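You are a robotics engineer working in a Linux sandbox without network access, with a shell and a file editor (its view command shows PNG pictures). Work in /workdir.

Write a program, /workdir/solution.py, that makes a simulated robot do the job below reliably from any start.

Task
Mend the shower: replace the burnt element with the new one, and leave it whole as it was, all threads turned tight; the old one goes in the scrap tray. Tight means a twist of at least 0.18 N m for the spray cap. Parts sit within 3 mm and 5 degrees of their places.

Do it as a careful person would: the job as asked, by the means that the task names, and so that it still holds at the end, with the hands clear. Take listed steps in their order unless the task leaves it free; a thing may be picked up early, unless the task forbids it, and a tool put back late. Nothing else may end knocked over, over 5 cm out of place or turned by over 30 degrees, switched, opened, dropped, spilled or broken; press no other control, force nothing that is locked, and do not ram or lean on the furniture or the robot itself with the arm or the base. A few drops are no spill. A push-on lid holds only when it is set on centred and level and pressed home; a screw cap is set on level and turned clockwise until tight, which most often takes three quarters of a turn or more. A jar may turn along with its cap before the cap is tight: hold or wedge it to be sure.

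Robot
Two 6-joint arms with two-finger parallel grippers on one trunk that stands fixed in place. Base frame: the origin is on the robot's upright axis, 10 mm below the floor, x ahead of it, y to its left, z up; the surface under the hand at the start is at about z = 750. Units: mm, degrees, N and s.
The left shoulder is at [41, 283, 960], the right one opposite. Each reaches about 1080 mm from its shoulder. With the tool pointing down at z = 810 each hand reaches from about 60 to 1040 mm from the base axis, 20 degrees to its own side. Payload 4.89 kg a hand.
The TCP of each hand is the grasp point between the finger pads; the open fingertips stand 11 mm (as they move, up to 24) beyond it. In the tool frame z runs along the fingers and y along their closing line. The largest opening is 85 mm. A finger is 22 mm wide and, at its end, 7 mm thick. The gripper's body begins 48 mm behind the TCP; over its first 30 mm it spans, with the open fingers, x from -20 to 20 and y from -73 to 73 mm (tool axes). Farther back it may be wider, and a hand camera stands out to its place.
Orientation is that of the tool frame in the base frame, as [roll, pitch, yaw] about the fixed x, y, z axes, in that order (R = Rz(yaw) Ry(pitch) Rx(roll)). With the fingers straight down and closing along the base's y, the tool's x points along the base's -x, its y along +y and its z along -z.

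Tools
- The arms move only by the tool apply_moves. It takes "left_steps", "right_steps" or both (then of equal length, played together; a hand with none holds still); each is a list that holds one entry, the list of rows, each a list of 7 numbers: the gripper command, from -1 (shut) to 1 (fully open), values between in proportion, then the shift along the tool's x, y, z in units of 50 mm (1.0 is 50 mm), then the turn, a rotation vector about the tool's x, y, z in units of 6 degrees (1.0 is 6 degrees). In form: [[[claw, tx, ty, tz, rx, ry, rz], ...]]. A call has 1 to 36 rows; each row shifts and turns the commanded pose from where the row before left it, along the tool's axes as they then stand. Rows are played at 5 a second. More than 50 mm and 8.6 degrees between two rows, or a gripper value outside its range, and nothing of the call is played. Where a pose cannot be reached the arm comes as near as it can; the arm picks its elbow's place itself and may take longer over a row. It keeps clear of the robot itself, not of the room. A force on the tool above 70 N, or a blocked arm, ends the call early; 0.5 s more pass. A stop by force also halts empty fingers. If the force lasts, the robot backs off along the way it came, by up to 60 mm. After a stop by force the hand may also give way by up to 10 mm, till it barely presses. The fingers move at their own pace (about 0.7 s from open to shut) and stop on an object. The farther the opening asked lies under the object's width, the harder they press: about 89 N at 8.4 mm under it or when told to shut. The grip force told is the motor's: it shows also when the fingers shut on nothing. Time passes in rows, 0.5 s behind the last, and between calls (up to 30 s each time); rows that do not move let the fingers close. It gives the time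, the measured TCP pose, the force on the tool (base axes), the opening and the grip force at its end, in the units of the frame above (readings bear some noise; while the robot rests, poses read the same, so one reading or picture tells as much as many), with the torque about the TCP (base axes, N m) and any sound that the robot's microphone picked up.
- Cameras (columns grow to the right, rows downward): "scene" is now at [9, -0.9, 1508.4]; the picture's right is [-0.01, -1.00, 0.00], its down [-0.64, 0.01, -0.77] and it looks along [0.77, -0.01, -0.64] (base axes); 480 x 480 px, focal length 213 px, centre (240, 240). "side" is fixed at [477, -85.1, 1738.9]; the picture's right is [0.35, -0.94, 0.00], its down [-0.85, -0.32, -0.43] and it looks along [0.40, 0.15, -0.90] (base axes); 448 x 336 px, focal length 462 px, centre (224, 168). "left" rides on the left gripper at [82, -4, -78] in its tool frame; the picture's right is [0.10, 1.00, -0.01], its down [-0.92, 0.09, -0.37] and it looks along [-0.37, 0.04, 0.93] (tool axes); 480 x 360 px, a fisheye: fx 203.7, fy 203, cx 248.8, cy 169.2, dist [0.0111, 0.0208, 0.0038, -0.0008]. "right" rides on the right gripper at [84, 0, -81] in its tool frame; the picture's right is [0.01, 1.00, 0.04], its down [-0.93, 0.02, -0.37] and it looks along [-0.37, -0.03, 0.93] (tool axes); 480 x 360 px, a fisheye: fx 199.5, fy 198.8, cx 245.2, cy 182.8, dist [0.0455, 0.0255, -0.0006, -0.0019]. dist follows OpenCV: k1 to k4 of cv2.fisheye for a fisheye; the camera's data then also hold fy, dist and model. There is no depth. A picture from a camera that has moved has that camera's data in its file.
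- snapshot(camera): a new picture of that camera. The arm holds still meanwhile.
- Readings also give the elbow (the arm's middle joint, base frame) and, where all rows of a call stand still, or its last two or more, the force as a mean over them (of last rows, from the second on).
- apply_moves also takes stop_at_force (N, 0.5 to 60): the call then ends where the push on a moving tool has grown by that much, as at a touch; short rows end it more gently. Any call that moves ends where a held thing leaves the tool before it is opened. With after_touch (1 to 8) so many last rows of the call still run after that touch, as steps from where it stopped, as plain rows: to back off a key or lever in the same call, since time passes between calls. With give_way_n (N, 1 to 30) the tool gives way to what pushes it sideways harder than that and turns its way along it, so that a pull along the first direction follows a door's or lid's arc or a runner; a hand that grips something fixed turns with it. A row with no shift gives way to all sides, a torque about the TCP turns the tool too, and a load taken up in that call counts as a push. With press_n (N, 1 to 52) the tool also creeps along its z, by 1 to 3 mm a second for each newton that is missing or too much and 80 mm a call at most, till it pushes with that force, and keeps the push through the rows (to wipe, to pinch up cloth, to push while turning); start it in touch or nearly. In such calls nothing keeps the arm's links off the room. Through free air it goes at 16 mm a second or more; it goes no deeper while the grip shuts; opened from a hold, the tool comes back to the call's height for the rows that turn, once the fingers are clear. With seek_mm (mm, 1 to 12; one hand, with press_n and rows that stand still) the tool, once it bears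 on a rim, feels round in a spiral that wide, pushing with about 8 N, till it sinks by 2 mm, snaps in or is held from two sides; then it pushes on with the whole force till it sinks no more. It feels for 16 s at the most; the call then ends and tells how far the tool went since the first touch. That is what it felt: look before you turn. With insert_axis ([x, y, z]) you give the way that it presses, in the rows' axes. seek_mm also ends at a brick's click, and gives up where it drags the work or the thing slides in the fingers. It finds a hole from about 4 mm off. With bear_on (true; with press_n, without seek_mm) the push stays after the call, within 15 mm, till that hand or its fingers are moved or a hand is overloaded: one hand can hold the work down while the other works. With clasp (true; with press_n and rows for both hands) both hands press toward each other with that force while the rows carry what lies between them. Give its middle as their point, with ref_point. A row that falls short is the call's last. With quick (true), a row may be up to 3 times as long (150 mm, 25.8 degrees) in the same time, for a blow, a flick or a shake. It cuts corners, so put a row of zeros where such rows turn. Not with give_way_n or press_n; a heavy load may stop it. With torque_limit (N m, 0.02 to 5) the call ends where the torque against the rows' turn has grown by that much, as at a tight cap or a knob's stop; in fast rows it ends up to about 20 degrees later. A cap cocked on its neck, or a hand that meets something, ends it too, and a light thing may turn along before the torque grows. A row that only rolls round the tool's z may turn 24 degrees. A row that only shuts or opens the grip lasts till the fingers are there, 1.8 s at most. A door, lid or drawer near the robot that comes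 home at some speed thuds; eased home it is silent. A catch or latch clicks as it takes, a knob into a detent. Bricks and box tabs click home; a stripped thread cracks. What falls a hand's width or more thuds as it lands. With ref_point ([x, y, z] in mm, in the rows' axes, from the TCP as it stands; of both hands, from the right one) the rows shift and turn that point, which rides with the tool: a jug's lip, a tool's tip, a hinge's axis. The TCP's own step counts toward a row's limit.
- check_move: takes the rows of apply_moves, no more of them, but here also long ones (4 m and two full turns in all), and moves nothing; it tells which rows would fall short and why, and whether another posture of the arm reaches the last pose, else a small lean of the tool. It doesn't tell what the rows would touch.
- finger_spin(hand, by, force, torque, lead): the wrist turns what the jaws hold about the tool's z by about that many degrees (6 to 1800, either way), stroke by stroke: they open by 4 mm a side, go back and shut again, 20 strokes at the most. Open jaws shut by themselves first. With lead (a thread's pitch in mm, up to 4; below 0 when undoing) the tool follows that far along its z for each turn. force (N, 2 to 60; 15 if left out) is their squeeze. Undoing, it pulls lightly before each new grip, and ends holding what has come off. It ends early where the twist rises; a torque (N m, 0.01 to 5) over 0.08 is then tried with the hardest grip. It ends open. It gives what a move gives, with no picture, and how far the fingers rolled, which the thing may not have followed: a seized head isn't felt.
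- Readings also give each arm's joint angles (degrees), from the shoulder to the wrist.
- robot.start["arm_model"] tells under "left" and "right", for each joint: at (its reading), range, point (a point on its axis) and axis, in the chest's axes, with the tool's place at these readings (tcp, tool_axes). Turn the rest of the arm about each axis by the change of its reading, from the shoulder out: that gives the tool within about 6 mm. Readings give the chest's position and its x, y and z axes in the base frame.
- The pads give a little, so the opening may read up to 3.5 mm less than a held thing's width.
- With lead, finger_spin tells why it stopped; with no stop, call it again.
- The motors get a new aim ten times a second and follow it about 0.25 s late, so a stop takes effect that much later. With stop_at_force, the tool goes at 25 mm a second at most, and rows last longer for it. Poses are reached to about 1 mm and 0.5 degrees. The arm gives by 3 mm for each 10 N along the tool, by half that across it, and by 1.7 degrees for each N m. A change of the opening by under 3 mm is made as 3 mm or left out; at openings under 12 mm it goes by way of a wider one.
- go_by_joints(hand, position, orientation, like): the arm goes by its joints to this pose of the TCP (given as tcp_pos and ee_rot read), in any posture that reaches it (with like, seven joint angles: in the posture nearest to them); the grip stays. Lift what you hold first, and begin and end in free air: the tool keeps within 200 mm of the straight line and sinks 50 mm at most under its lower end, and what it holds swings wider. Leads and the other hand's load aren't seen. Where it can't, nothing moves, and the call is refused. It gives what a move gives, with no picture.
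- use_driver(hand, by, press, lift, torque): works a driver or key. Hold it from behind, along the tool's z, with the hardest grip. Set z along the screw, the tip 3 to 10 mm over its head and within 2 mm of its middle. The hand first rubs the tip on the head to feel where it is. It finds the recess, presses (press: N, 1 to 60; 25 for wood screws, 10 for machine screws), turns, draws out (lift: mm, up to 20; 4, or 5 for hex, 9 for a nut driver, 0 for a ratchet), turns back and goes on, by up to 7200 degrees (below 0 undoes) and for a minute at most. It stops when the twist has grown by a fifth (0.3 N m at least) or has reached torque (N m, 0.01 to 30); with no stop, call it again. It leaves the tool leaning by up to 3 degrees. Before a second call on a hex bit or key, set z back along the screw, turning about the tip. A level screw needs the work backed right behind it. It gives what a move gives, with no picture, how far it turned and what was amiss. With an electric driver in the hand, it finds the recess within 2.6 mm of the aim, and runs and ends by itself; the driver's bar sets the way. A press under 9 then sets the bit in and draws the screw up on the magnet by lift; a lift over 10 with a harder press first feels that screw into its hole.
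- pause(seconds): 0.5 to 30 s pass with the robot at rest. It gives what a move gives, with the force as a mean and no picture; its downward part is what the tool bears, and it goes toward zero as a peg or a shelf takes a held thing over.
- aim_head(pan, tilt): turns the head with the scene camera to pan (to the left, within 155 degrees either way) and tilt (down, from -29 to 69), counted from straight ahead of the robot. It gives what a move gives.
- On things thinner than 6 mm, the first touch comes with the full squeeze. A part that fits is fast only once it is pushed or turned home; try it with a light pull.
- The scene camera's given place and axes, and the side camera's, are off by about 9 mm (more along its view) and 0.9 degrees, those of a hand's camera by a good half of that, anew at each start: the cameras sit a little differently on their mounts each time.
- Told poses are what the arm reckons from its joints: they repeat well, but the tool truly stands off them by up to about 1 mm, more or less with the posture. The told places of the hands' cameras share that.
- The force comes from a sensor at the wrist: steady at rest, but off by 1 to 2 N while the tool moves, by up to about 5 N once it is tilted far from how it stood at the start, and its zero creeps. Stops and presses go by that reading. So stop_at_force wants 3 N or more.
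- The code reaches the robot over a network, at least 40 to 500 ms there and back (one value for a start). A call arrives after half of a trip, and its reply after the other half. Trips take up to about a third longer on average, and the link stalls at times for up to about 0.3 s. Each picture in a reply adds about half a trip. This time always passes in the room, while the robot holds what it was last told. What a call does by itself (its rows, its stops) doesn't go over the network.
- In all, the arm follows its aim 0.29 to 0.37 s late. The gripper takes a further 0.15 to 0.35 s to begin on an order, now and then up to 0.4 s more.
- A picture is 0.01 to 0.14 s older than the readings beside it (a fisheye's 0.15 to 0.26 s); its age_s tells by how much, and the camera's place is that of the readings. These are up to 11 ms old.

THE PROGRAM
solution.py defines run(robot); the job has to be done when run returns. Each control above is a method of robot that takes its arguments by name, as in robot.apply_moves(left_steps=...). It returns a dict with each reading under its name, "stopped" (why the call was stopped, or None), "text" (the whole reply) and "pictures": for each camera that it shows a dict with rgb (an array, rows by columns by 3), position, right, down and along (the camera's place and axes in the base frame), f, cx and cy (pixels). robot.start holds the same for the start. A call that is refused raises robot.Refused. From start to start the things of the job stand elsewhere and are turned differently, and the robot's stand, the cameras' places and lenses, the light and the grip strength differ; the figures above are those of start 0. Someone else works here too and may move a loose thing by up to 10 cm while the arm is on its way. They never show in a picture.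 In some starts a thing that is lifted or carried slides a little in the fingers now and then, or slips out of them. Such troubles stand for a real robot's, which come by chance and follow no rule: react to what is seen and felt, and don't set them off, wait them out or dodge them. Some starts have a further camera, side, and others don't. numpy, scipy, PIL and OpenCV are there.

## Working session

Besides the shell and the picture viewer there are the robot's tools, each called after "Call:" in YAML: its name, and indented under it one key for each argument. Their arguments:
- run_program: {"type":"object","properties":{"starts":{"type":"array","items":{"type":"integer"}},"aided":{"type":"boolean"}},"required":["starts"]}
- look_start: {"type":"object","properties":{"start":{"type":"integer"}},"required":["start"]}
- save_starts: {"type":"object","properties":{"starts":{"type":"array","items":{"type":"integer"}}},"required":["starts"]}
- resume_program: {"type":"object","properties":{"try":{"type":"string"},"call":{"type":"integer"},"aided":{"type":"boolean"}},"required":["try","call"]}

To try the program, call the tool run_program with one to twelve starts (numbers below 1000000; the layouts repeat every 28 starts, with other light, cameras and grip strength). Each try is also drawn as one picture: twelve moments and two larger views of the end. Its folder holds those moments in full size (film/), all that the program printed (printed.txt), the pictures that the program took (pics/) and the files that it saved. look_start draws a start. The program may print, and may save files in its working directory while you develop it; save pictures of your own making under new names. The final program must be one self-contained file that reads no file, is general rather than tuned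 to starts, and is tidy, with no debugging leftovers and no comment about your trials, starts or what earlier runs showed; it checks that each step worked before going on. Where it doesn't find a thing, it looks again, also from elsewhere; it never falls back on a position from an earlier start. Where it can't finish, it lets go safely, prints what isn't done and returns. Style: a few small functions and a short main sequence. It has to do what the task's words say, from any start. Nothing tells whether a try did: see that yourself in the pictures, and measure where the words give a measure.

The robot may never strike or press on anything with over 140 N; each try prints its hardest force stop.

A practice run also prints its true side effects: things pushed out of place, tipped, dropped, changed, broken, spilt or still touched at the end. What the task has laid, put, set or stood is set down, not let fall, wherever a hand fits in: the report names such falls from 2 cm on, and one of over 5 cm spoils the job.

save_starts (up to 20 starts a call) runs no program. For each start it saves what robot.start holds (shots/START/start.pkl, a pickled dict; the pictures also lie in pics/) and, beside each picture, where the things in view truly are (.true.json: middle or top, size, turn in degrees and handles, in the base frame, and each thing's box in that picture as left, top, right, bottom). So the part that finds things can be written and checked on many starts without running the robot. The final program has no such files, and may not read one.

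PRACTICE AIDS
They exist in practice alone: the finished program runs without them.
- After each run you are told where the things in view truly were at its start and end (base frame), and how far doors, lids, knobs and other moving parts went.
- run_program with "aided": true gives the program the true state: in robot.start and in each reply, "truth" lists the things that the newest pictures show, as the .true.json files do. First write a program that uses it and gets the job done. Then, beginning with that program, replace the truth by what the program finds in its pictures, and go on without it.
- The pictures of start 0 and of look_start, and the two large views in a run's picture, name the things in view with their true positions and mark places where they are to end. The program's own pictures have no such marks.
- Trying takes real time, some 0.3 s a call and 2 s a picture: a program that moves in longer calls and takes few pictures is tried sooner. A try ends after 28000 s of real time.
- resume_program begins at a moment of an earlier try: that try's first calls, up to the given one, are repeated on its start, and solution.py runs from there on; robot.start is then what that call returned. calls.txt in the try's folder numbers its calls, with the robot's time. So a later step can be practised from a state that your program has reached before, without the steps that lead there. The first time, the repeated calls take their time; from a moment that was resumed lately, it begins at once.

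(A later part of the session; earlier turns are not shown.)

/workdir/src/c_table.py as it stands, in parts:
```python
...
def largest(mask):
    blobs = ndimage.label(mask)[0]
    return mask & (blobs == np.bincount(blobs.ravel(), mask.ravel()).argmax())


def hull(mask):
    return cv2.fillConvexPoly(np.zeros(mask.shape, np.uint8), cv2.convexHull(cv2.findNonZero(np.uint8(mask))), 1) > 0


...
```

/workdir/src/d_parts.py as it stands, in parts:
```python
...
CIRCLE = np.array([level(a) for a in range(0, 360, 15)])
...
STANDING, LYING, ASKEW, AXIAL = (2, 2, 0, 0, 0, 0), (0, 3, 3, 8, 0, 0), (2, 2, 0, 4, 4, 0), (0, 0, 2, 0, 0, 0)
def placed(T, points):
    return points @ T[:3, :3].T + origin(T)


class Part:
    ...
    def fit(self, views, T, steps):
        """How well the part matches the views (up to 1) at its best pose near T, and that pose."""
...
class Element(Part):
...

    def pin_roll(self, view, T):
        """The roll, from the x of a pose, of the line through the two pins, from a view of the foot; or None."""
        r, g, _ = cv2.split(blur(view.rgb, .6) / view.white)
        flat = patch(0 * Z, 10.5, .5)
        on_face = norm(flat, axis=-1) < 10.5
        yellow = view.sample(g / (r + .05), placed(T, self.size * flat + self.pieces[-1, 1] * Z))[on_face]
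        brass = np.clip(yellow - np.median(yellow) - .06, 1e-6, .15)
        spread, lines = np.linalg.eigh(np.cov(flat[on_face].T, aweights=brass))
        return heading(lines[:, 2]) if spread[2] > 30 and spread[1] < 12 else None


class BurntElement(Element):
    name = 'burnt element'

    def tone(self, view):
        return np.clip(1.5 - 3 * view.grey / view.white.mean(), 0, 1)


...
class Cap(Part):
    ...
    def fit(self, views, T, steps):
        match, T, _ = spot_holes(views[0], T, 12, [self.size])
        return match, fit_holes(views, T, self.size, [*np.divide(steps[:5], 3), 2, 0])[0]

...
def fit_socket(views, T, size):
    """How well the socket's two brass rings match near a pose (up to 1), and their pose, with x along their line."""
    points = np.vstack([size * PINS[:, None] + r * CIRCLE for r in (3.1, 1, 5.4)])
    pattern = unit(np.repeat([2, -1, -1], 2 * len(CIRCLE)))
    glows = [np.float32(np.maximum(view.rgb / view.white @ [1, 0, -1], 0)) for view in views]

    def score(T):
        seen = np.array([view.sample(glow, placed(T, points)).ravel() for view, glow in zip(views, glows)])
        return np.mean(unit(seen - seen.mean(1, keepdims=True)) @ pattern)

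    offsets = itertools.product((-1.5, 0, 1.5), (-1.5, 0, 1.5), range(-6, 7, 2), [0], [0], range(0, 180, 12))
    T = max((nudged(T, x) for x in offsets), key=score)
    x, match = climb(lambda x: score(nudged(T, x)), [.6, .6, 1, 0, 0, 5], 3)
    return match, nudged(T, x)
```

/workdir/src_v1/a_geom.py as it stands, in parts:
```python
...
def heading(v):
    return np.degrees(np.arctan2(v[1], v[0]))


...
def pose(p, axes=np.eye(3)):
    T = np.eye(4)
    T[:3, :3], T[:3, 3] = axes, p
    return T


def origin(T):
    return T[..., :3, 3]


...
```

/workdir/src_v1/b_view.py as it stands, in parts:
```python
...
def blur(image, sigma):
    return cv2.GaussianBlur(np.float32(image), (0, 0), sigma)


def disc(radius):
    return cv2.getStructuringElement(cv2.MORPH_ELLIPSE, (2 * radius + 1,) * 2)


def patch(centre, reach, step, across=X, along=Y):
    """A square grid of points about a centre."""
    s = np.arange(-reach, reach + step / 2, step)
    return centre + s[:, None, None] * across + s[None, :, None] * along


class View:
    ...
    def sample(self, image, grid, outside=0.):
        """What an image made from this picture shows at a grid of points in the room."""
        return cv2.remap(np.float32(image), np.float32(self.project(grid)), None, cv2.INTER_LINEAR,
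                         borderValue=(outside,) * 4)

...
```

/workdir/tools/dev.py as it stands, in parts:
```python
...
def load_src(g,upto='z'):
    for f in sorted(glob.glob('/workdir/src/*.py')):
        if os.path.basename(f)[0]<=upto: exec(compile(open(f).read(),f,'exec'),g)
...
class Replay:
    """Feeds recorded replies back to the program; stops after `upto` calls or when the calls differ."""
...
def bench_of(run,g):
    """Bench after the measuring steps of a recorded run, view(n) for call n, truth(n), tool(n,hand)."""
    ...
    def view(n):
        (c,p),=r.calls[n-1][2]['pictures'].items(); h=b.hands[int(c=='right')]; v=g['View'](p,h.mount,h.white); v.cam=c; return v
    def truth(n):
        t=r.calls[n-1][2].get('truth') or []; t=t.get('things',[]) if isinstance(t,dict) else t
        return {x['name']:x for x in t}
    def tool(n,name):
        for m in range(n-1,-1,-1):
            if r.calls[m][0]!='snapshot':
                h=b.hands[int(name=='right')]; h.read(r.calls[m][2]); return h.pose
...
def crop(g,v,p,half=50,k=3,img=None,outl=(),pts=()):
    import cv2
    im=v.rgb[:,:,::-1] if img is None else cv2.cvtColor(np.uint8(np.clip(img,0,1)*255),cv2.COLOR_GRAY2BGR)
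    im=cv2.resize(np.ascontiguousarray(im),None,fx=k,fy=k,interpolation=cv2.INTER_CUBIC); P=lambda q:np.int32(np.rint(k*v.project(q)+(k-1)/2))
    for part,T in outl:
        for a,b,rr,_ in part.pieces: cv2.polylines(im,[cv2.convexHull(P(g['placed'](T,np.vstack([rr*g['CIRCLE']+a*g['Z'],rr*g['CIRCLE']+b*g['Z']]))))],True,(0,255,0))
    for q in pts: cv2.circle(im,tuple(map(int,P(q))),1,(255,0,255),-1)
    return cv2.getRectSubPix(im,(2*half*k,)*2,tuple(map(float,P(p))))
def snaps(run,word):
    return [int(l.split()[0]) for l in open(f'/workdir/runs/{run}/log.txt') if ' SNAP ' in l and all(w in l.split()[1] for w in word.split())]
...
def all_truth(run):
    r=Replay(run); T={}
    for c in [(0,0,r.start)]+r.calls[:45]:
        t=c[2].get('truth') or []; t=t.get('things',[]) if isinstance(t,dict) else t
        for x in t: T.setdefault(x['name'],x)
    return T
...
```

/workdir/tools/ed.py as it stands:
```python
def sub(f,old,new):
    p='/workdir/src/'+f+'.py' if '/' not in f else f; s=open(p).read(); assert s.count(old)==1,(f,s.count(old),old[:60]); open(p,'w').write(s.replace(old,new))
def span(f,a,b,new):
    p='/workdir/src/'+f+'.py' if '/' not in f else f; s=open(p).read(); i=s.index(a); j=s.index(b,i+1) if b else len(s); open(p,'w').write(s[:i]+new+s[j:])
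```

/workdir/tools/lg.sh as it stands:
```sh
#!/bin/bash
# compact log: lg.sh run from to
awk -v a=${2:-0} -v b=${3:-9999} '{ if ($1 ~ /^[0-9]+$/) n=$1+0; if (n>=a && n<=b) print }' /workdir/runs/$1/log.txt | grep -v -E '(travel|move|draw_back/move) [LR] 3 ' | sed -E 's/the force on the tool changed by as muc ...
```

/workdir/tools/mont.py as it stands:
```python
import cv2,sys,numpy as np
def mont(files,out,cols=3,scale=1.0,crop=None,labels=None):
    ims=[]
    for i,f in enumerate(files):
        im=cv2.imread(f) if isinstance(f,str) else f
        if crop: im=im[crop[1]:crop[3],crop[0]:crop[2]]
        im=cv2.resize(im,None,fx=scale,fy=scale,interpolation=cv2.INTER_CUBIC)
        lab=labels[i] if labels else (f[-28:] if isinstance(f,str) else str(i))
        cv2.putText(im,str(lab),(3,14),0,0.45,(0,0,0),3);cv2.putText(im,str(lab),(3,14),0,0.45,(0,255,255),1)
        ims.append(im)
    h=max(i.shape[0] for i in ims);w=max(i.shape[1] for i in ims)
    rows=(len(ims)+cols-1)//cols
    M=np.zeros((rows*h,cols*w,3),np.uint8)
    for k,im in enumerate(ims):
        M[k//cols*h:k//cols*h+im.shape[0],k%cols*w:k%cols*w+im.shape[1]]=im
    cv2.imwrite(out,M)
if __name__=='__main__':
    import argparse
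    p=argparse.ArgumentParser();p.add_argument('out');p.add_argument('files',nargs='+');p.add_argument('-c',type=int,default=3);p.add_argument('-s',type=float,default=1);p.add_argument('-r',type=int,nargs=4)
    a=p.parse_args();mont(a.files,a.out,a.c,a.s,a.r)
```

```bash
cd /workdir; grep -E '!!|TROUBLE' runs/017*/log.txt | cut -c10-220; tools/lg.sh 017_start8 95 230 | grep -E -B3 -A1 'TROUBLE'
```

```text
start10/log.txt:TROUBLE fit_element/measure_element the pins of the new element were not seen
start10/log.txt:TROUBLE fit_element/measure_element the pins of the new element were not seen
start13/log.txt:TROUBLE fit_element/fetch/pick/take the fingers did not get around the new element
start13/log.txt:TROUBLE fit_element/fetch/pick/take the fingers did not get around the new element
start2/log.txt:TROUBLE fit_element/measure_element the pins of the new element were not seen
start6/log.txt:TROUBLE measure_socket the socket was not seen
start6/log.txt:TROUBLE measure_socket the socket was not seen
start8/log.txt:   !! SLID heating cup left [-0.6 -0.9 12.8] 0 -> [-49.6 -13.8  98.2] 90 at 122 remove_cup/park/set_down/bring/travel
start8/log.txt:TROUBLE remove_cup/park/set_down/bring/travel/read the heating cup slipped out of the fingers
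start8/log.txt:   !! SLID burnt element left [-0.6 -1.3 38.1] 1 -> [ 0.7  1.4 39.2] 56 at 187 scrap_burnt/set_down/bring/travel
start8/log.txt:   !! SLID new element left [-2.1  0.  36.8] 55 -> [447.4 565.6 230.6] 70 at 250 fit_element/measure_element/show_foot/move
start8/log.txt:TROUBLE fit_element/measure_element/show_foot/move/read the new element slipped out of the fingers
start8/log.txt:TROUBLE fit_element/fetch/locate the new element was not found
121 t274 remove_cup/lift_out/feel L 20 {'saf': 25} [871.4 207. 904.8] [-180. 0. 125.2] F [0.4 0.8 -0.9] Tz -0.01 w 36.0 g 17.8 
122 t278 remove_cup/park/set_down/bring/travel L 23 [662.1 641.3 857. ] [-179.8 0.2 179.8] F [1.1 0.8 -0.2] Tz -0.01 w 31.5 g 0.0 STOP row 20 the held thing left the tool; the commanded pose is now the measured
 !! SLID heating cup left [-0.6 -0.9 12.8] 0 -> [-49.6 -13.8 98.2] 90 at 122 remove_cup/park/set_down/bring/travel
TROUBLE remove_cup/park/set_down/bring/travel/read the heating cup slipped out of the fingers
123 t284 remove_cup/height_in_shower/look_around/travel L 22 [870.9 207.1 904. ] [-180. 0.1 179.8] F [0.7 0.8 -0.5] Tz 0.0 w 85.2 g 0.0 
```

```bash
cd /workdir && tools/lg.sh 017_start8 123 262 170 | grep -v -E 'survey/|SNAP|rest/|look_around|scrap_b|pull_b|draw_back|jaws'; python3 - <<'E'
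import sys; sys.path.insert(0,'tools')
from dev import *
r=Replay('017_start8')
for n in list(range(121,126))+list(range(247,254)):
    c=r.calls[n-1][2]; t=c.get('truth'); t=t.get('things',t) if isinstance(t,dict) else t; print(n,c.get('time_s'),[(x['centre'],x['tilt']) for x in t or [] if x['name']==('heating cup' if n<200 else 'new element')])
print(r.calls[121][2]['text'][-500:]); print(r.calls[249][2]['text'][-400:])
E
ls runs/017_start8 runs/017_start8/film
```

```text
 > fit heating cup 0.00 mid [871.5 207.5 783.5] ax[0. 0. -90.] d [0. 0. 53.2] [0. 0. 0.]
 > height_in_shower heating cup None
 > fit heating cup 0.92 mid [711.8 628.3 757.7] ax[88.9 1.1 0. ] d [0. -0.3 -0.2] [1.1 0. 0. ]
 > fit heating cup 0.92 mid [711.8 628.4 757.7] ax[-89.2 -0.8 0. ] d [0. 0.4 0.2] [0.8 0. 0. ]
 > fit heating cup 0.56 mid [717.2 624.4 766. ] ax[0. 0. -90.] d [-5.2 -3.6 -0. ] [0. 0. 0.]
 > find heating cup 0.92 mid [711.8 628.3 757.7] ax[88.9 1.1 0. ]
168 t367 remove_cup/locate/look_at/travel L 20 [781.9 628.2 877.2] [-179.6 0.2 180. ] F [0.8 0.5 0.1] Tz -0.01 w 85.2 g 0.1 
 > fit heating cup 0.93 mid [711.8 627.6 757.7] ax[90. -0. 0.] d [0. 0.7 -0. ] [-0. 0. 0.]
 > fit heating cup 0.93 mid [711.7 627.6 757.7] ax[-90. -0. 0.] d [0. -0.7 0.1] [0. 0. 0.]
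 > fit heating cup 0.42 mid [711.6 628.1 766. ] ax[0. 0. -90.] d [0.2 -0.2 -0. ] [0. 0. 0.]
 > find heating cup 0.93 mid [711.8 627.6 757.7] ax[90. -0. 0.]
 > inspect False [0.2 0. 10.9] ax[0. 0. 90.]
 > fit_socket 0.938 [871.4 207.5 810. ] ax[0. 0. -90.] hd 104 guess [871.5 207.5 810. ] ax[-0. -0. -90.]
208 t449 fit_element/fetch/locate/look_at/travel L 13 [736.4 63.2 872.6] [179.9 0. 30. ] F [0.7 0.5 0. ] Tz 0.01 w 84.8 g 0.0 
 > fit new element 0.78 mid [792.4 131.8 751.9] ax[-11.5 -78.5 0. ] d [0. -1.8 1.5] [3.5 0. 0. ]
 > fit new element 0.53 mid [793.9 138.8 751.9] ax[11.4 78.6 0. ] d [0. 1.4 5.6] [3.6 0. 0. ]
 > fit new element 0.57 mid [797.7 141.3 767. ] ax[0. 0. -90.] d [-6.6 7.6 -0. ] [0. 0. 0.]
 > find new element 0.78 mid [792.4 131.8 751.9] ax[-11.5 -78.5 0. ]
213 t465 fit_element/fetch/pick/travel R 29 [775. 141.2 824.1] [-164.9 -4.8 -102.9] F [-0.4 0. 0.6] Tz -0.03 w 41.5 g 0.2 
 > fit new element 0.80 mid [791.3 130.5 751.9] ax[-11.7 -78.3 0. ] d [0. 0.8 1.5] [-0.2 0. 0. ]
 > fit new element 0.82 mid [791.2 130.4 751.9] ax[-12.1 -77.9 0. ] d [0. 0.1 0.2] [-0.4 0. 0. ]
221 t475 fit_element/fetch/pick/take/feel R 10 {'saf': 5} [786.7 131.7 770.8] [-164.7 -5.3 -103.4] F [-0.6 0.5 -0.2] Tz -0.02 w 41.5 g 0.0 
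 > meeting_place [620. 0. 879.3]
226 t486 fit_element/fetch/hand_over/bring/travel R 15 [620.7 -12.5 894.3] [-179.9 40. -89.9] F [-1.8 0.3 0.5] Tz -0.2 w 21.2 g 47.7 
 > fit new element 0.82 mid [620.1 0.1 881.3] ax[-0. -50.2 -39.8] d [0.8 0.7 0. ] [0. 5.5 0. ]
 > inspect False [-28.1 0.8 19.2] ax[89.3 -0. -0.7]
231 t495 fit_element/fetch/hand_over/travel L 17 [621.8 78.1 956.1] [-135. 0.1 179.9] F [0.1 -0.3 -1.8] Tz -0.02 w 43.2 g 0.1 
234 t501 fit_element/fetch/hand_over/take/feel L 19 {'saf': 5} [619.6 27.9 906.8] [-135. 0.2 179.9] F [0.6 0.2 -1.4] Tz -0.05 w 43.2 g 0.1 
 > meeting_place [620. 0. 879.3]
241 t516 fit_element/measure_element/travel L 16 [619.7 65.2 925.1] [-179.7 55.1 90.6] F [0.4 -0.4 -2.8] Tz -0.05 w 22.5 g 47.6 
243 t520 fit_element/measure_element/travel R 6 [620.1 -65.4 924.8] [-180. 55.1 -90. ] F [-3.2 1.4 0.8] Tz -0.43 w 84.8 g 0.0 
247 t525 fit_element/measure_element/show_foot/move R 4 [620.4 -29. 899.5] [-180. 55.1 -89.9] F [-2. 0.6 0.4] Tz -0.28 w 84.8 g 0.0 
 > fit new element 0.75 mid [619.3 12.7 892.9] ax[2.3 -51.8 -38.2] d [-3.4 -0.7 0. ] [-2.4 3.5 -0. ]
250 t530 fit_element/measure_element/show_foot/move L 25 [620.1 46.4 912.3] [-126.7 15.7 168.6] F [0.4 -0.9 -2.7] Tz -0.06 w 2.5 g 0.0 STOP row 10 the held thing left the
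 !! SLID new element left [-2.1 0. 36.8] 55 -> [447.4 565.6 230.6] 70 at 250 fit_element/measure_element/show_foot/move
TROUBLE fit_element/measure_element/show_foot/move/read the new element slipped out of the fingers
121 273.5 [([871.0, 206.0, 892.0], 0)]
122 278.2 [([712.0, 627.0, 759.0], 90)]
123 283.5 [([712.0, 627.0, 759.0], 90)]
124 284.9 [([712.0, 627.0, 759.0], 90)]
125 None [([712.0, 627.0, 759.0], 90)]
247 525.4 [([620.0, 15.0, 893.0], 55)]
248 527.0 [([620.0, 15.0, 893.0], 55)]
249 None [([620.0, 15.0, 893.0], 55)]
250 529.8 [([385.0, 250.0, 222.0], 70)]
251 534.4 [([468.0, 511.0, 13.0], 92)]
252 535.8 [([468.0, 511.0, 13.0], 92)]
253 540.6 [([468.0, 511.0, 13.0], 92)]
 [0.01, -0.15, 0.0]
right_gripper_width: 85.2
right_grasp_force: 0.1
right_joint angles: [-15.9, -12.6, 0.0, 103.7, 91.0, 89.8, -15.6]
right_elbow: [-27.0, -388.2, 1375.0]
left joints allow a turn about the tool's z of: [140.0, -200.0]
chest position: [-0.0, 0.1, 960.1]
chest axes: [[1.0, 0.0001, 0.0001], [-0.0001, 1.0, 0.0001], [-0.0001, -0.0001, 1.0]]
head pan, tilt: [21.8, 41.5]
heard: thud
stopped in row 20 (left hand): the held thing left the tool; the commanded pose is now the measured one
oint angles: [6.0, 31.8, 0.0, 107.7, 147.9, 35.4, -79.7]
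right_elbow: [282.0, -389.9, 1321.0]
left joints allow a turn about the tool's z of: [160.0, -180.0]
chest position: [0.1, 0.2, 960.1]
chest axes: [[1.0, 0.0, 0.0], [0.0, 1.0, 0.0], [0.0, 0.0, 1.0]]
head pan, tilt: [21.8, 41.5]
heard: thud
stopped in row 10 (left hand): the held thing left the tool; the commanded pose is now the measured one
runs/017_start8:
calls.pkl
calls.txt
film
film.png
log.txt
pics
printed.txt
solution.py

runs/017_start8/film:
00_0s.png
01_25s.png
02_72s.png
03_107s.png
04_156s.png
05_197s.png
06_283s.png
07_361s.png
08_501s.png
09_622s.png
10_816s.png
11_864s.png
```

```bash
cd /workdir
cat > exp/d9.py <<'E'
import sys; sys.path.insert(0,'tools')
from dev import *
g=globals(); load_src(g); ims=[];L=[]
for s in (2,1,10):
    run=f'017_start{s}'; b,view,truth,tool=bench_of(run,g); el=Element(b.size)
    for n in snaps(run,'show_foot')[2::3]:
        v=view(n); Tl=tool(n,'right'); m,T=el.fit([v],Tl@pose(12*Z),STANDING); c=origin(T@pose(46*Z))
        r,gg,_=cv2.split(blur(v.rgb,.6)/v.white); ims+=[crop(g,v,c,30,5),crop(g,v,c,30,5,gg/(r+.05))]; L+=[f'{s}:{n}']*2
run='017_start6'; b,view,truth,tool=bench_of(run,g)
for n in snaps(run,'measure_socket')[:3]: ims.append(crop(g,view(n),origin(b.socket),30,5,pts=[origin(b.socket)])); L.append(n)
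print(b.socket[:3,3],b.size,b.hands[1].white,all_truth(run)['spray cap'])
run='017_start13'; b,view,truth,tool=bench_of(run,g)
for n in snaps(run,'fetch')[:3]: ims.append(crop(g,view(n),np.array([743,-160,763.]),75,2)); L.append(n)
mont(ims,'v/a.png',6,1,None,L)
E
python3 exp/d9.py; grep fit_socket runs/017*/log.txt | cut -c10-; tools/lg.sh 017_start13 128 148 | grep -v SNAP
```

```text
[ 849.7  -148.05  802.95] 0.9647034292841127 [153.73 151.39 162.78] {'name': 'spray cap', 'centre': [849.0, -148.0, 834.0], 'size': [53.0, 53.0, 60.0], 'yaw': 45.0, 'tilt': 0, 'foot_top_z': [805.0, 864.0]}
start1/log.txt:   > fit_socket 0.922 [ 849.8 -167.2  805.4] ax[  0.   0. -90.] hd 80 guess [ 849.7 -167.3  806.4] ax[ -0.  -0. -90.]
start10/log.txt:   > fit_socket 0.696 [ 861.4 -110.2  806.6] ax[  0.   0. -90.] hd 80 guess [ 861.3 -110.   807.4] ax[ -0.  -0. -90.]
start13/log.txt:   > fit_socket 0.930 [827.4  16.9 825.7] ax[  0.   0. -90.] hd 94 guess [827.3  17.  827. ] ax[ -0.  -0. -90.]
start2/log.txt:   > fit_socket 0.953 [ 850.9 -123.3  812. ] ax[  0.   0. -90.] hd 96 guess [ 851.  -123.2  812.2] ax[ -0.  -0. -90.]
start6/log.txt:   > fit_socket 0.579 [ 849.8 -148.1  802.3] ax[  0.   0. -90.] hd 76 guess [ 849.7 -148.   802.9] ax[ -0.  -0. -90.]
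start6/log.txt:   > fit_socket 0.589 [ 849.7 -148.1  802.5] ax[  0.   0. -90.] hd 76 guess [ 849.7 -148.   802.9] ax[ -0.  -0. -90.]
start8/log.txt:   > fit_socket 0.938 [871.4 207.5 810. ] ax[  0.   0. -90.] hd 104 guess [871.5 207.5 810. ] ax[ -0.  -0. -90.]
129 t292 measure_socket/look_around/travel L 16 [827.3 16.3 887. ] [-180. 0.1 -179.9] F [0.1 -0.2 0. ] Tz 0.0 w 84.9 g 0.1 
132 t297 measure_socket/look_around/travel L 16 [827.2 17.1 887. ] [-180. -0.1 90.2] F [0.1 0.1 1. ] Tz -0.01 w 84.9 g 0.0 
 > fit_socket 0.930 [827.4 16.9 825.7] ax[0. 0. -90.] hd 94 guess [827.3 17. 827. ] ax[-0. -0. -90.]
134 t304 fit_element/fetch/locate/rest/travel L 29 [481.4 401.1 1125.6] [-179.9 -0.3 179.7] F [0. -0.4 0.2] Tz -0.02 w 84.9 g 0.0 
136 t310 fit_element/fetch/locate/look_at/travel R 21 [742.7 -88.4 884. ] [-180. -0.1 -90.1] F [-0.6 -0.6 0.8] Tz -0.02 w 85.2 g 0.1 
 > fit new element 0.76 mid [741.3 -158.3 763.2] ax[-30.5 59.5 0. ] d [0. 0.4 -0.6] [0.5 0. 0. ]
 > fit new element 0.55 mid [746. -166.1 763.2] ax[30.1 -59.9 0. ] d [0. -0.6 9.7] [0.1 0. 0. ]
 > fit new element 0.53 mid [737. -150.9 779.3] ax[0. 0. -90.] d [3.6 7.1 -0. ] [0. 0. 0.]
 > find new element 0.76 mid [741.3 -158.3 763.2] ax[-30.5 59.5 0. ]
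139 t318 fit_element/fetch/pick/travel R 23 [736.4 -157.4 833.1] [176.4 2. 120.5] F [-0.3 0.3 0.3] Tz -0.02 w 42.8 g 0.0 
 > fit new element 0.82 mid [742.8 -157.4 763.2] ax[-30.7 59.3 0. ] d [0. 1.8 0.1] [0.2 0. 0. ]
 > fit new element 0.83 mid [742.4 -157.3 763.2] ax[-30.2 59.8 0. ] d [0. -0.2 0.3] [-0.5 0. 0. ]
146 t326 fit_element/fetch/pick/take/feel R 10 {'saf': 5} [740.7 -156.5 784.3] [176.8 1.9 120. ] F [-0.9 -0.1 1. ] Tz -0.02 w 42.8 g 0.0 STOP row 10 force 
147 t327 fit_element/fetch/pick/take/draw_back/move R 4 [737.3 -156.6 834.4] [176.9 1.9 120. ] F [0. 0.5 -0.3] Tz -0.02 w 42.8 g 0.1 
TROUBLE fit_element/fetch/pick/take the fingers did not get around the new element
148 t330 fit_element/fetch/locate/look_at/travel R 8 [742.3 -227. 882.6] [-179.9 0.1 89.9] F [-0.3 0.3 0.4] Tz -0.03 w 42.8 g 0.1 
```

View /workdir/v/a.png

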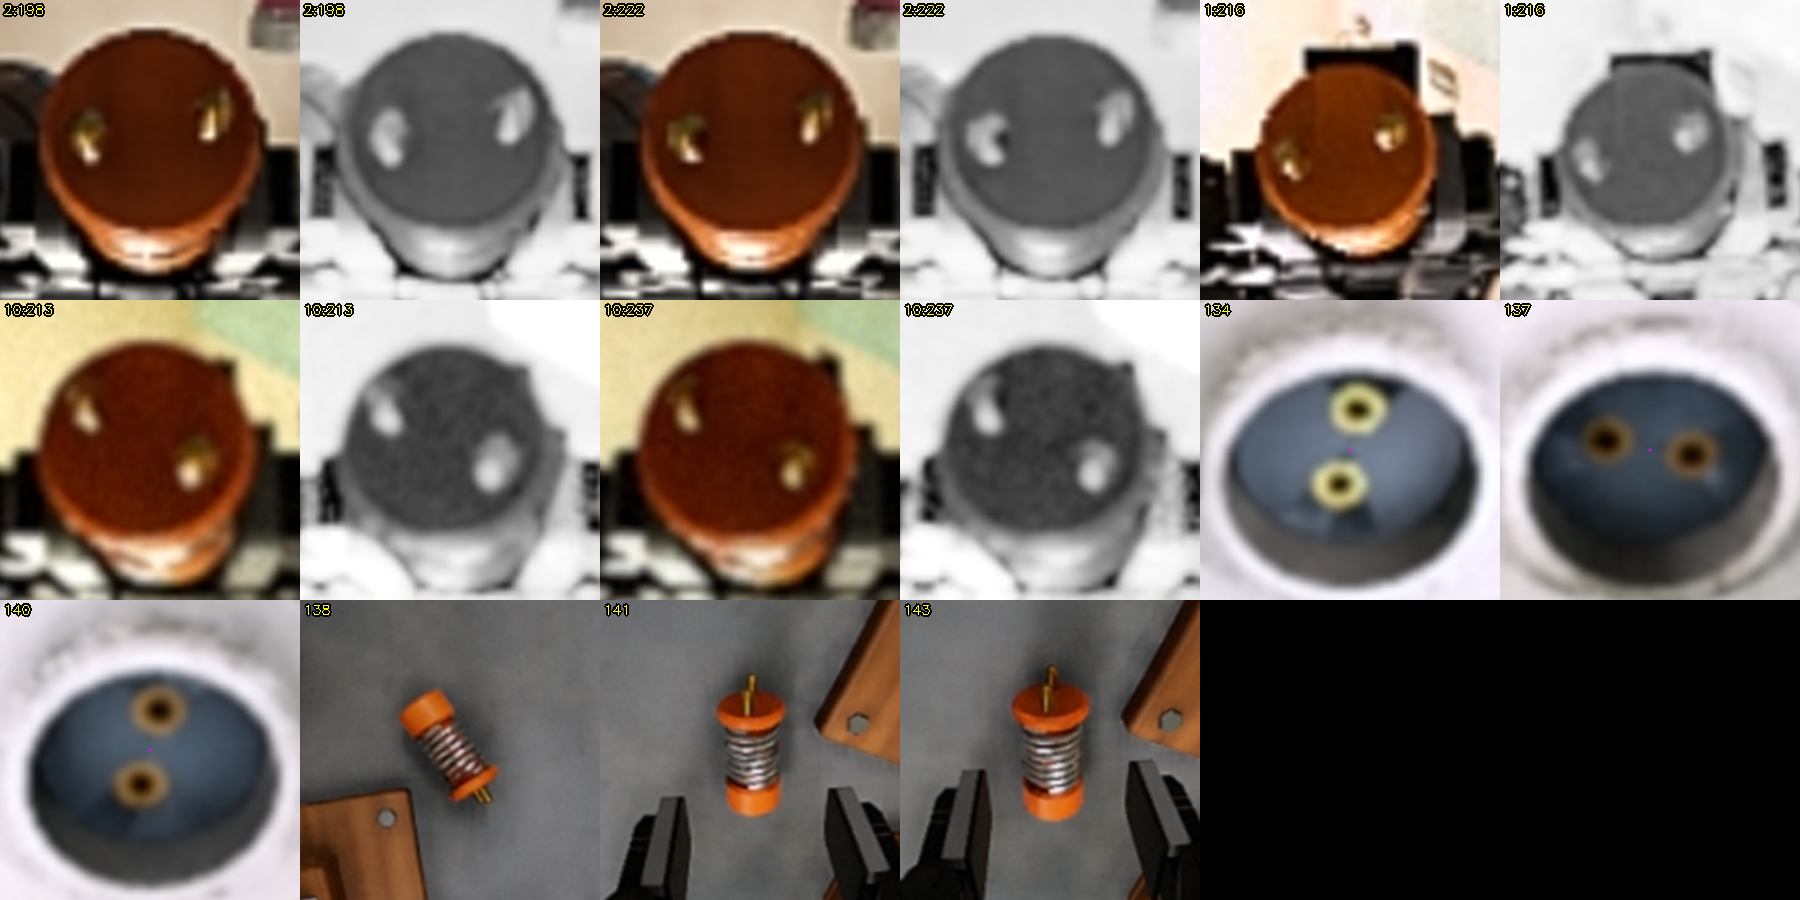

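```bash
cd /workdir && python3 - <<'E'
import sys; sys.path.insert(0,'tools')
from ed import *
span('d_parts',"    def pin_roll","class Burnt",'''    def pin_roll(self, view, T):
        """The roll, from the x of a pose, of the line through the two pins, from a view of the foot; or None."""
        r, g, _ = cv2.split(blur(view.rgb, .6) / view.white)
        flat = patch(0 * Z, 18, .5)
        yellow = view.sample(g / (r + .05), placed(T, self.size * flat + self.pieces[-1, 1] * Z))
        brass = np.clip(yellow - np.median(yellow[norm(flat, axis=-1) < 9]) - .06, 0, .15)
        face = ndimage.binary_erosion(hull(largest(ndimage.binary_opening(brass == 0, disc(2)))), disc(2))
        spread, lines = np.linalg.eigh(np.cov(flat[face].T, aweights=brass[face] + 1e-6))
        return heading(lines[:, 2]) if spread[2] > 30 and spread[1] < 10 else None


''')
sub('d_parts',"np.repeat([2, -1, -1], 2 * len(CIRCLE))","np.repeat([4, -1, -3], 2 * len(CIRCLE))")
E
cat > exp/d9.py <<'E'
import sys; sys.path.insert(0,'tools')
from dev import *
g=globals(); load_src(g); ims=[];L=[]
_e=np.linalg.eigh
def eigh(a): r=_e(a); print(r[0],end=' '); return r
np.linalg.eigh=eigh
for s in (2,1,10):
    run=f'017_start{s}'; b,view,truth,tool=bench_of(run,g); el=Element(b.size)
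    for n in snaps(run,'show_foot')[2::3]:
        v=view(n); Tl=tool(n,'right'); m,T=el.fit([v],Tl@pose(12*Z),STANDING); print(s,n,el.pin_roll(v,T)%180)
    for n in snaps(run,'fit_element/bring'): print('truth',(heading(tool(n,'right')[:3,0])-truth(n)['new element']['yaw'])%180)
for s in (2,1,6,8,10,13):
    run=f'017_start{s}'; b,view,truth,tool=bench_of(run,g); m,T=fit_socket([view(n) for n in snaps(run,'measure_socket')[:3]],b.socket,b.size); print(s,round(m,2),origin(T),heading(T[:3,0]).round(1),'with burnt',fit_socket([view(n) for n in snaps(run,'pull_burnt')[:2]],b.socket,b.size)[0])
E
python3 exp/d9.py; for s in 1 2; do tools/lg.sh 017_start$s 195 340 | grep -v -E 'SNAP|rest/|look_around|regrip|travel|fetch/|show_foot|draw_back|fit_holes|find|jaws|meeting' | grep -v -E 'fit (heating|spray).*(7[0-9][0-9]\.[0-9 ]*)\] ax'; done
```

```text
[ 0.    2.85 54.96] 2 198 101.19972817805804
[ 0.    2.6  57.31] 2 222 100.94956118904459
truth 101.30000000000001
[ 0.    2.82 53.03] 1 216 103.02128132520828
truth 103.10000000000002
[ 0.    2.87 45.04] 10 213 66.09238054622251
[ 0.    2.18 48.38] 10 237 64.89652840246008
2 0.99 [ 850.87 -123.27  811.98] 96.7 with burnt 0.2576408515418834
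1 0.98 [ 849.79 -167.18  805.39] 80.2 with burnt 0.26365184780686346
6 0.77 [ 849.73 -148.1   802.3 ] 75.7 with burnt 0.2581736336909754
8 0.98 [871.35 207.53 810.08] 104.2 with burnt 0.17672946775800782
10 0.85 [ 861.34 -110.17  806.67] 80.1 with burnt 0.19333756049291348
13 0.97 [827.31  16.93 825.79] 93.6 with burnt 0.24173477297499707
 > fit new element 0.74 mid [621.6 -75.9 886.1] ax[3.3 53.2 -36.6] d [-0.3 -1.8 -0. ] [3.2 1.2 0. ]
 > fit new element 0.76 mid [620.6 -74.7 888.6] ax[-2.1 53.2 -36.8] d [2.2 0.3 0. ] [2.3 -2. -0. ]
 > fit new element 0.86 mid [619.5 -75.2 887.4] ax[-2.6 54.7 -35.2] d [0. -0. 0.3] [0. 0. 0.]
 > fit new element 0.80 mid [620.2 -76.3 885.6] ax[-2.9 65.8 -24. ] d [0.3 1.7 -0. ] [0. 0. 0.]
 > measure_element [1.2 0.6 11. ] ax[-0.1 -2.7 87.2] roll 102.18775919411004
 > fit new element 0.85 mid [850.3 -166.9 862.1] ax[1.7 0.2 -88.3] d [-0.3 0.1 -0. ] [-0.1 -1.7 -0. ]
 > inspect False [1.2 0.7 11. ] ax[-0.1 -2.6 87.4]
226 t454 fit_element/lower/feel R 7 {'saf': 4.0} [850.6 -168.8 876.6] [177.2 0. -177.4] F [0.1 -0.1 0.1] Tz -0.02 w 22.1 g 54.0 
227 t458 fit_element/lower/feel R 16 {'saf': 4.0} [850.7 -168.2 862.1] [177.7 0. -177.4] F [0.4 -0.5 2.7] Tz -0.03 w 22.1 g 53.6 
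228 t461 fit_element R 10 {'press_n': 30} [851.2 -167.9 860.8] [177.9 0.1 -177.5] F [-2.5 -2.8 29.4] Tz -0.03 w 22.1 g 53.2 ['heard: snap']
229 t463 fit_element R 5 {'press_n': 1} [851.1 -168. 860.8] [177.9 0.1 -177.4] F [3.2 0.3 0.7] Tz 0.0 w 22.1 g 54.1 
230 t464 fit_element/holds_fast/feel R 9 {'saf': 5} [851.1 -167.9 860.8] [177.9 0. -177.4] F [0.7 -0.2 0. ] Tz -0.02 w 22.1 g 53.3 STOP row 4 force 
 > fit new element 0.79 mid [849.8 -167.2 822.9] ax[0. 0. -90.] d [-0. 0. 1.7] [0. 0. 0.]
 > height_in_shower new element -1.65625
 > fit heating cup 0.76 mid [849.4 -166.6 893.7] ax[0.1 0.2 -89.8] d [0.8 0.3 -0. ] [0. 0. 0.]
 > inspect False [-0.9 0. -11.6] ax[0.1 0. 89.9]
261 t521 fit_cup/lower/feel R 13 {'saf': 4.0} [849.6 -167.4 864.4] [179.7 -0.1 179.7] F [0.2 -0.3 0.7] Tz -0.04 w 35.6 g 16.1 
262 t526 fit_cup/lower/feel R 22 {'saf': 4.0} [849.9 -167.4 845.2] [180. 0.6 179.7] F [0.3 -0.2 1.2] Tz -0.06 w 35.6 g 16.1 STOP row 22 force 
 > fit heating cup 0.70 mid [849.8 -167.2 831.4] ax[0. 0. -90.] d [-0. 0. 0.2] [0. 0. 0.]
 > height_in_shower heating cup -0.20000000000004547
 > fit spray cap 1.14 mid [849.8 -167.2 905.6] ax[-0.3 -0.4 -89.5] d [0.5 0.1 -0. ] [0. -0. -14.2]
 > inspect False [0.8 0. -16.1] ax[0.1 0. 89.9]
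294 t585 fit_cap/lower/feel R 15 {'saf': 4.0} [849.4 -165.9 866.3] [-180. 0.2 -60.1] F [0.1 -0.4 0.2] Tz -0.01 w 51.5 g 15.5 
295 t588 fit_cap/lower/feel R 16 {'saf': 4.0} [849.2 -166.4 854.1] [179.9 0.2 -59.6] F [0.3 -0.3 0.6] Tz -0.01 w 51.5 g 15.9 STOP row 13 force 
296 t596 fit_cap/twist R 35 {'press_n': 5, 'torque_limit': 0.3} [849.2 -168.1 852.1] [179.9 0.2 60.5] F [-0.6 -2.7 4.2] Tz -0.01 w 51.5 g 15.9 
301 t616 fit_cap/twist R 35 {'press_n': 5, 'torque_limit': 0.3} [850. -167.2 850.6] [179.8 -0.4 60. ] F [-0.5 -3.4 4. ] Tz 0.01 w 51.5 g 16.3 
306 t633 fit_cap/twist R 35 {'press_n': 5, 'torque_limit': 0.3} [851.4 -167.9 849. ] [-179.9 -0.3 155.2] F [2.1 -0.9 0.2] Tz -0.26 w 51.2 g 17.7 STOP row 21 the torque grew by the amount asked; the commanded po
311 t641 fit_cap/tighten/twist R 3 [849.6 -167.3 849.6] [-179.9 -0.3 179.9] F [0.1 -0.8 -0.2] Tz 0.19 w 52.1 g 18.4 
312 t643 fit_cap/tighten/twist R 3 [849.6 -167.3 849.6] [-179.9 -0.3 178.6] F [0.4 -0.2 -0.1] Tz 0.18 w 52.1 g 18.7 
313 t644 fit_cap/tighten/twist R 3 [849.6 -167.3 849.6] [-179.9 -0.4 178.3] F [0.3 -0.5 -0.2] Tz 0.31 w 52.1 g 18.8 
314 t645 fit_cap/tighten/twist R 3 [849.6 -167.3 849.6] [-179.9 -0.4 178.2] F [0.2 -0.8 -0.3] Tz 0.76 w 52.1 g 18.9 
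 > fit spray cap 1.25 mid [849.3 -167.1 834.9] ax[0. 0. -90.] d [-0. -0.5 0.2] [0. 0. 28.6]
 > height_in_shower spray cap -0.15543667475378697
 > fit new element 0.84 mid [560.4 47.3 961.6] ax[-0.9 65.6 -24.4] d [1.6 1. -0. ] [0. 0. 0.]
TROUBLE fit_element/measure_element the pins of the new element were not seen
 > fit new element 0.78 mid [561.7 47.9 962.4] ax[1.1 53.4 -36.5] d [-0.5 -1.1 0. ] [0. 1.7 -0. ]
 > fit new element 0.77 mid [561. 47.9 963.8] ax[-0.1 52.8 -37.2] d [1.1 1.5 -0. ] [-1.1 -1.8 -0. ]
 > fit new element 0.85 mid [559.6 47.3 963.3] ax[-0.7 54.6 -35.4] d [-0. 0. -0.2] [0. 0. 0.]
 > fit new element 0.85 mid [560.6 47.3 961.8] ax[-0.6 65.9 -24.1] d [1. 0.9 -0. ] [0. 0. 0.]
 > measure_element [1. -0.1 11.6] ax[-0.3 -0.7 89.3] roll 103.7515222362696
 > fit new element 0.83 mid [851. -123.2 871.5] ax[0.3 -0.2 -89.7] d [-0.1 0. -0. ] [0.3 -0.4 0. ]
 > inspect False [1. 0.1 11.6] ax[-0.3 -1. 89. ]
232 t507 fit_element/lower/feel R 8 {'saf': 4.0} [851.9 -123.6 888.8] [179.3 -0.6 -159.7] F [-0.4 -0.1 0.2] Tz 0.0 w 24.0 g 64.8 
233 t510 fit_element/lower/feel R 15 {'saf': 4.0} [851.9 -123.7 874.2] [179. 0.1 -159.7] F [-0.3 0. 0.8] Tz 0.0 w 24.0 g 64.6 STOP row 15 force 
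234 t513 fit_element R 10 {'press_n': 30} [851.9 -123.5 874. ] [179.1 0.2 -159.8] F [-5.5 -1.5 30.3] Tz -0.04 w 24.0 g 65.2 
235 t516 fit_element R 10 {'press_n': 52} [851.6 -123.2 873. ] [179.3 0.7 -159.8] F [-12.8 -4. 51.1] Tz -0.04 w 24.0 g 64.7 ['heard: snap']
236 t518 fit_element R 5 {'press_n': 1} [851.7 -123.2 873. ] [179.3 0.6 -159.8] F [-3. -0.5 1.5] Tz -0.04 w 24.0 g 64.5 
237 t520 fit_element/holds_fast/feel R 9 {'saf': 5} [851.5 -123.1 873. ] [179.5 0.5 -159.8] F [-4.4 0.1 0.2] Tz 0.0 w 24.0 g 65.0 STOP row 5 force 
 > fit new element 0.84 mid [850.9 -123.3 831.3] ax[0. 0. -90.] d [0. 0. 2.] [0. 0. 0.]
 > height_in_shower new element -1.96875
 > fit heating cup 0.75 mid [849.3 -123.1 908.9] ax[-0. -0. -90.] d [1.5 0.2 -0. ] [0. 0. 0.]
 > inspect False [-0.3 0. -12.5] ax[-0.2 0. 89.8]
269 t582 fit_cup/lower/feel R 14 {'saf': 4.0} [851.1 -123. 876.3] [180. -0.2 -179.9] F [0. 0.5 -0.3] Tz 0.0 w 39.9 g 29.6 
270 t586 fit_cup/lower/feel R 22 {'saf': 4.0} [850.9 -123.5 856.2] [180. -0.2 -179.9] F [0. 0.1 0.7] Tz 0.01 w 39.9 g 29.4 STOP row 20 force 
 > fit heating cup 0.72 mid [850.9 -123.3 841.8] ax[0. 0. -90.] d [0. 0. -0.8] [0. 0. 0.]
 > height_in_shower heating cup 0.75
 > fit spray cap 1.48 mid [851. -124. 921.3] ax[0.1 0.2 -89.8] d [0.4 0.1 -0. ] [-0. -0. -24.]
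 > inspect False [0.2 0. -16.6] ax[0. 0. 90.]
301 t647 fit_cap/lower/feel R 16 {'saf': 4.0} [850.9 -123.5 879.6] [-179.8 0.1 -60. ] F [0.1 0.2 -0.1] Tz 0.0 w 57.9 g 35.5 
302 t650 fit_cap/lower/feel R 16 {'saf': 4.0} [851. -123. 868.2] [-179.9 0.1 -60. ] F [-0.3 0.6 0.6] Tz 0.0 w 57.9 g 35.5 STOP row 11 force 
303 t658 fit_cap/twist R 35 {'press_n': 5, 'torque_limit': 0.3} [851. -123.1 866. ] [-180. 0.1 59.9] F [-0.9 0.3 5.5] Tz 0.02 w 57.9 g 35.1 
308 t678 fit_cap/twist R 35 {'press_n': 5, 'torque_limit': 0.3} [851.1 -123.1 864.4] [179.6 0.1 60.3] F [-1.1 2.6 3.7] Tz 0.02 w 57.9 g 35.9 
313 t699 fit_cap/twist R 35 {'press_n': 5, 'torque_limit': 0.3} [851. -123.3 862.7] [-179.6 -0.4 60.2] F [0.8 0.3 4.3] Tz 0.02 w 57.9 g 41.4 
318 t715 fit_cap/twist R 35 {'press_n': 5, 'torque_limit': 0.3} [850.9 -123.2 861.8] [180. 0.3 -121.9] F [0.7 -0.3 0.7] Tz 0.08 w 57.9 g 41.2 STOP row 10 the torque grew by the amount asked; the commanded pose 
323 t724 fit_cap/tighten/twist R 3 [851. -123. 862.2] [180. -0.2 180. ] F [0. -0.1 0.1] Tz 0.47 w 57.6 g 35.2 
 > fit spray cap 1.24 mid [851. -123.8 844.1] ax[0. 0. -90.] d [-0.5 0. 0.8] [0. 0. 14.]
 > height_in_shower spray cap -0.8463387044271258
```

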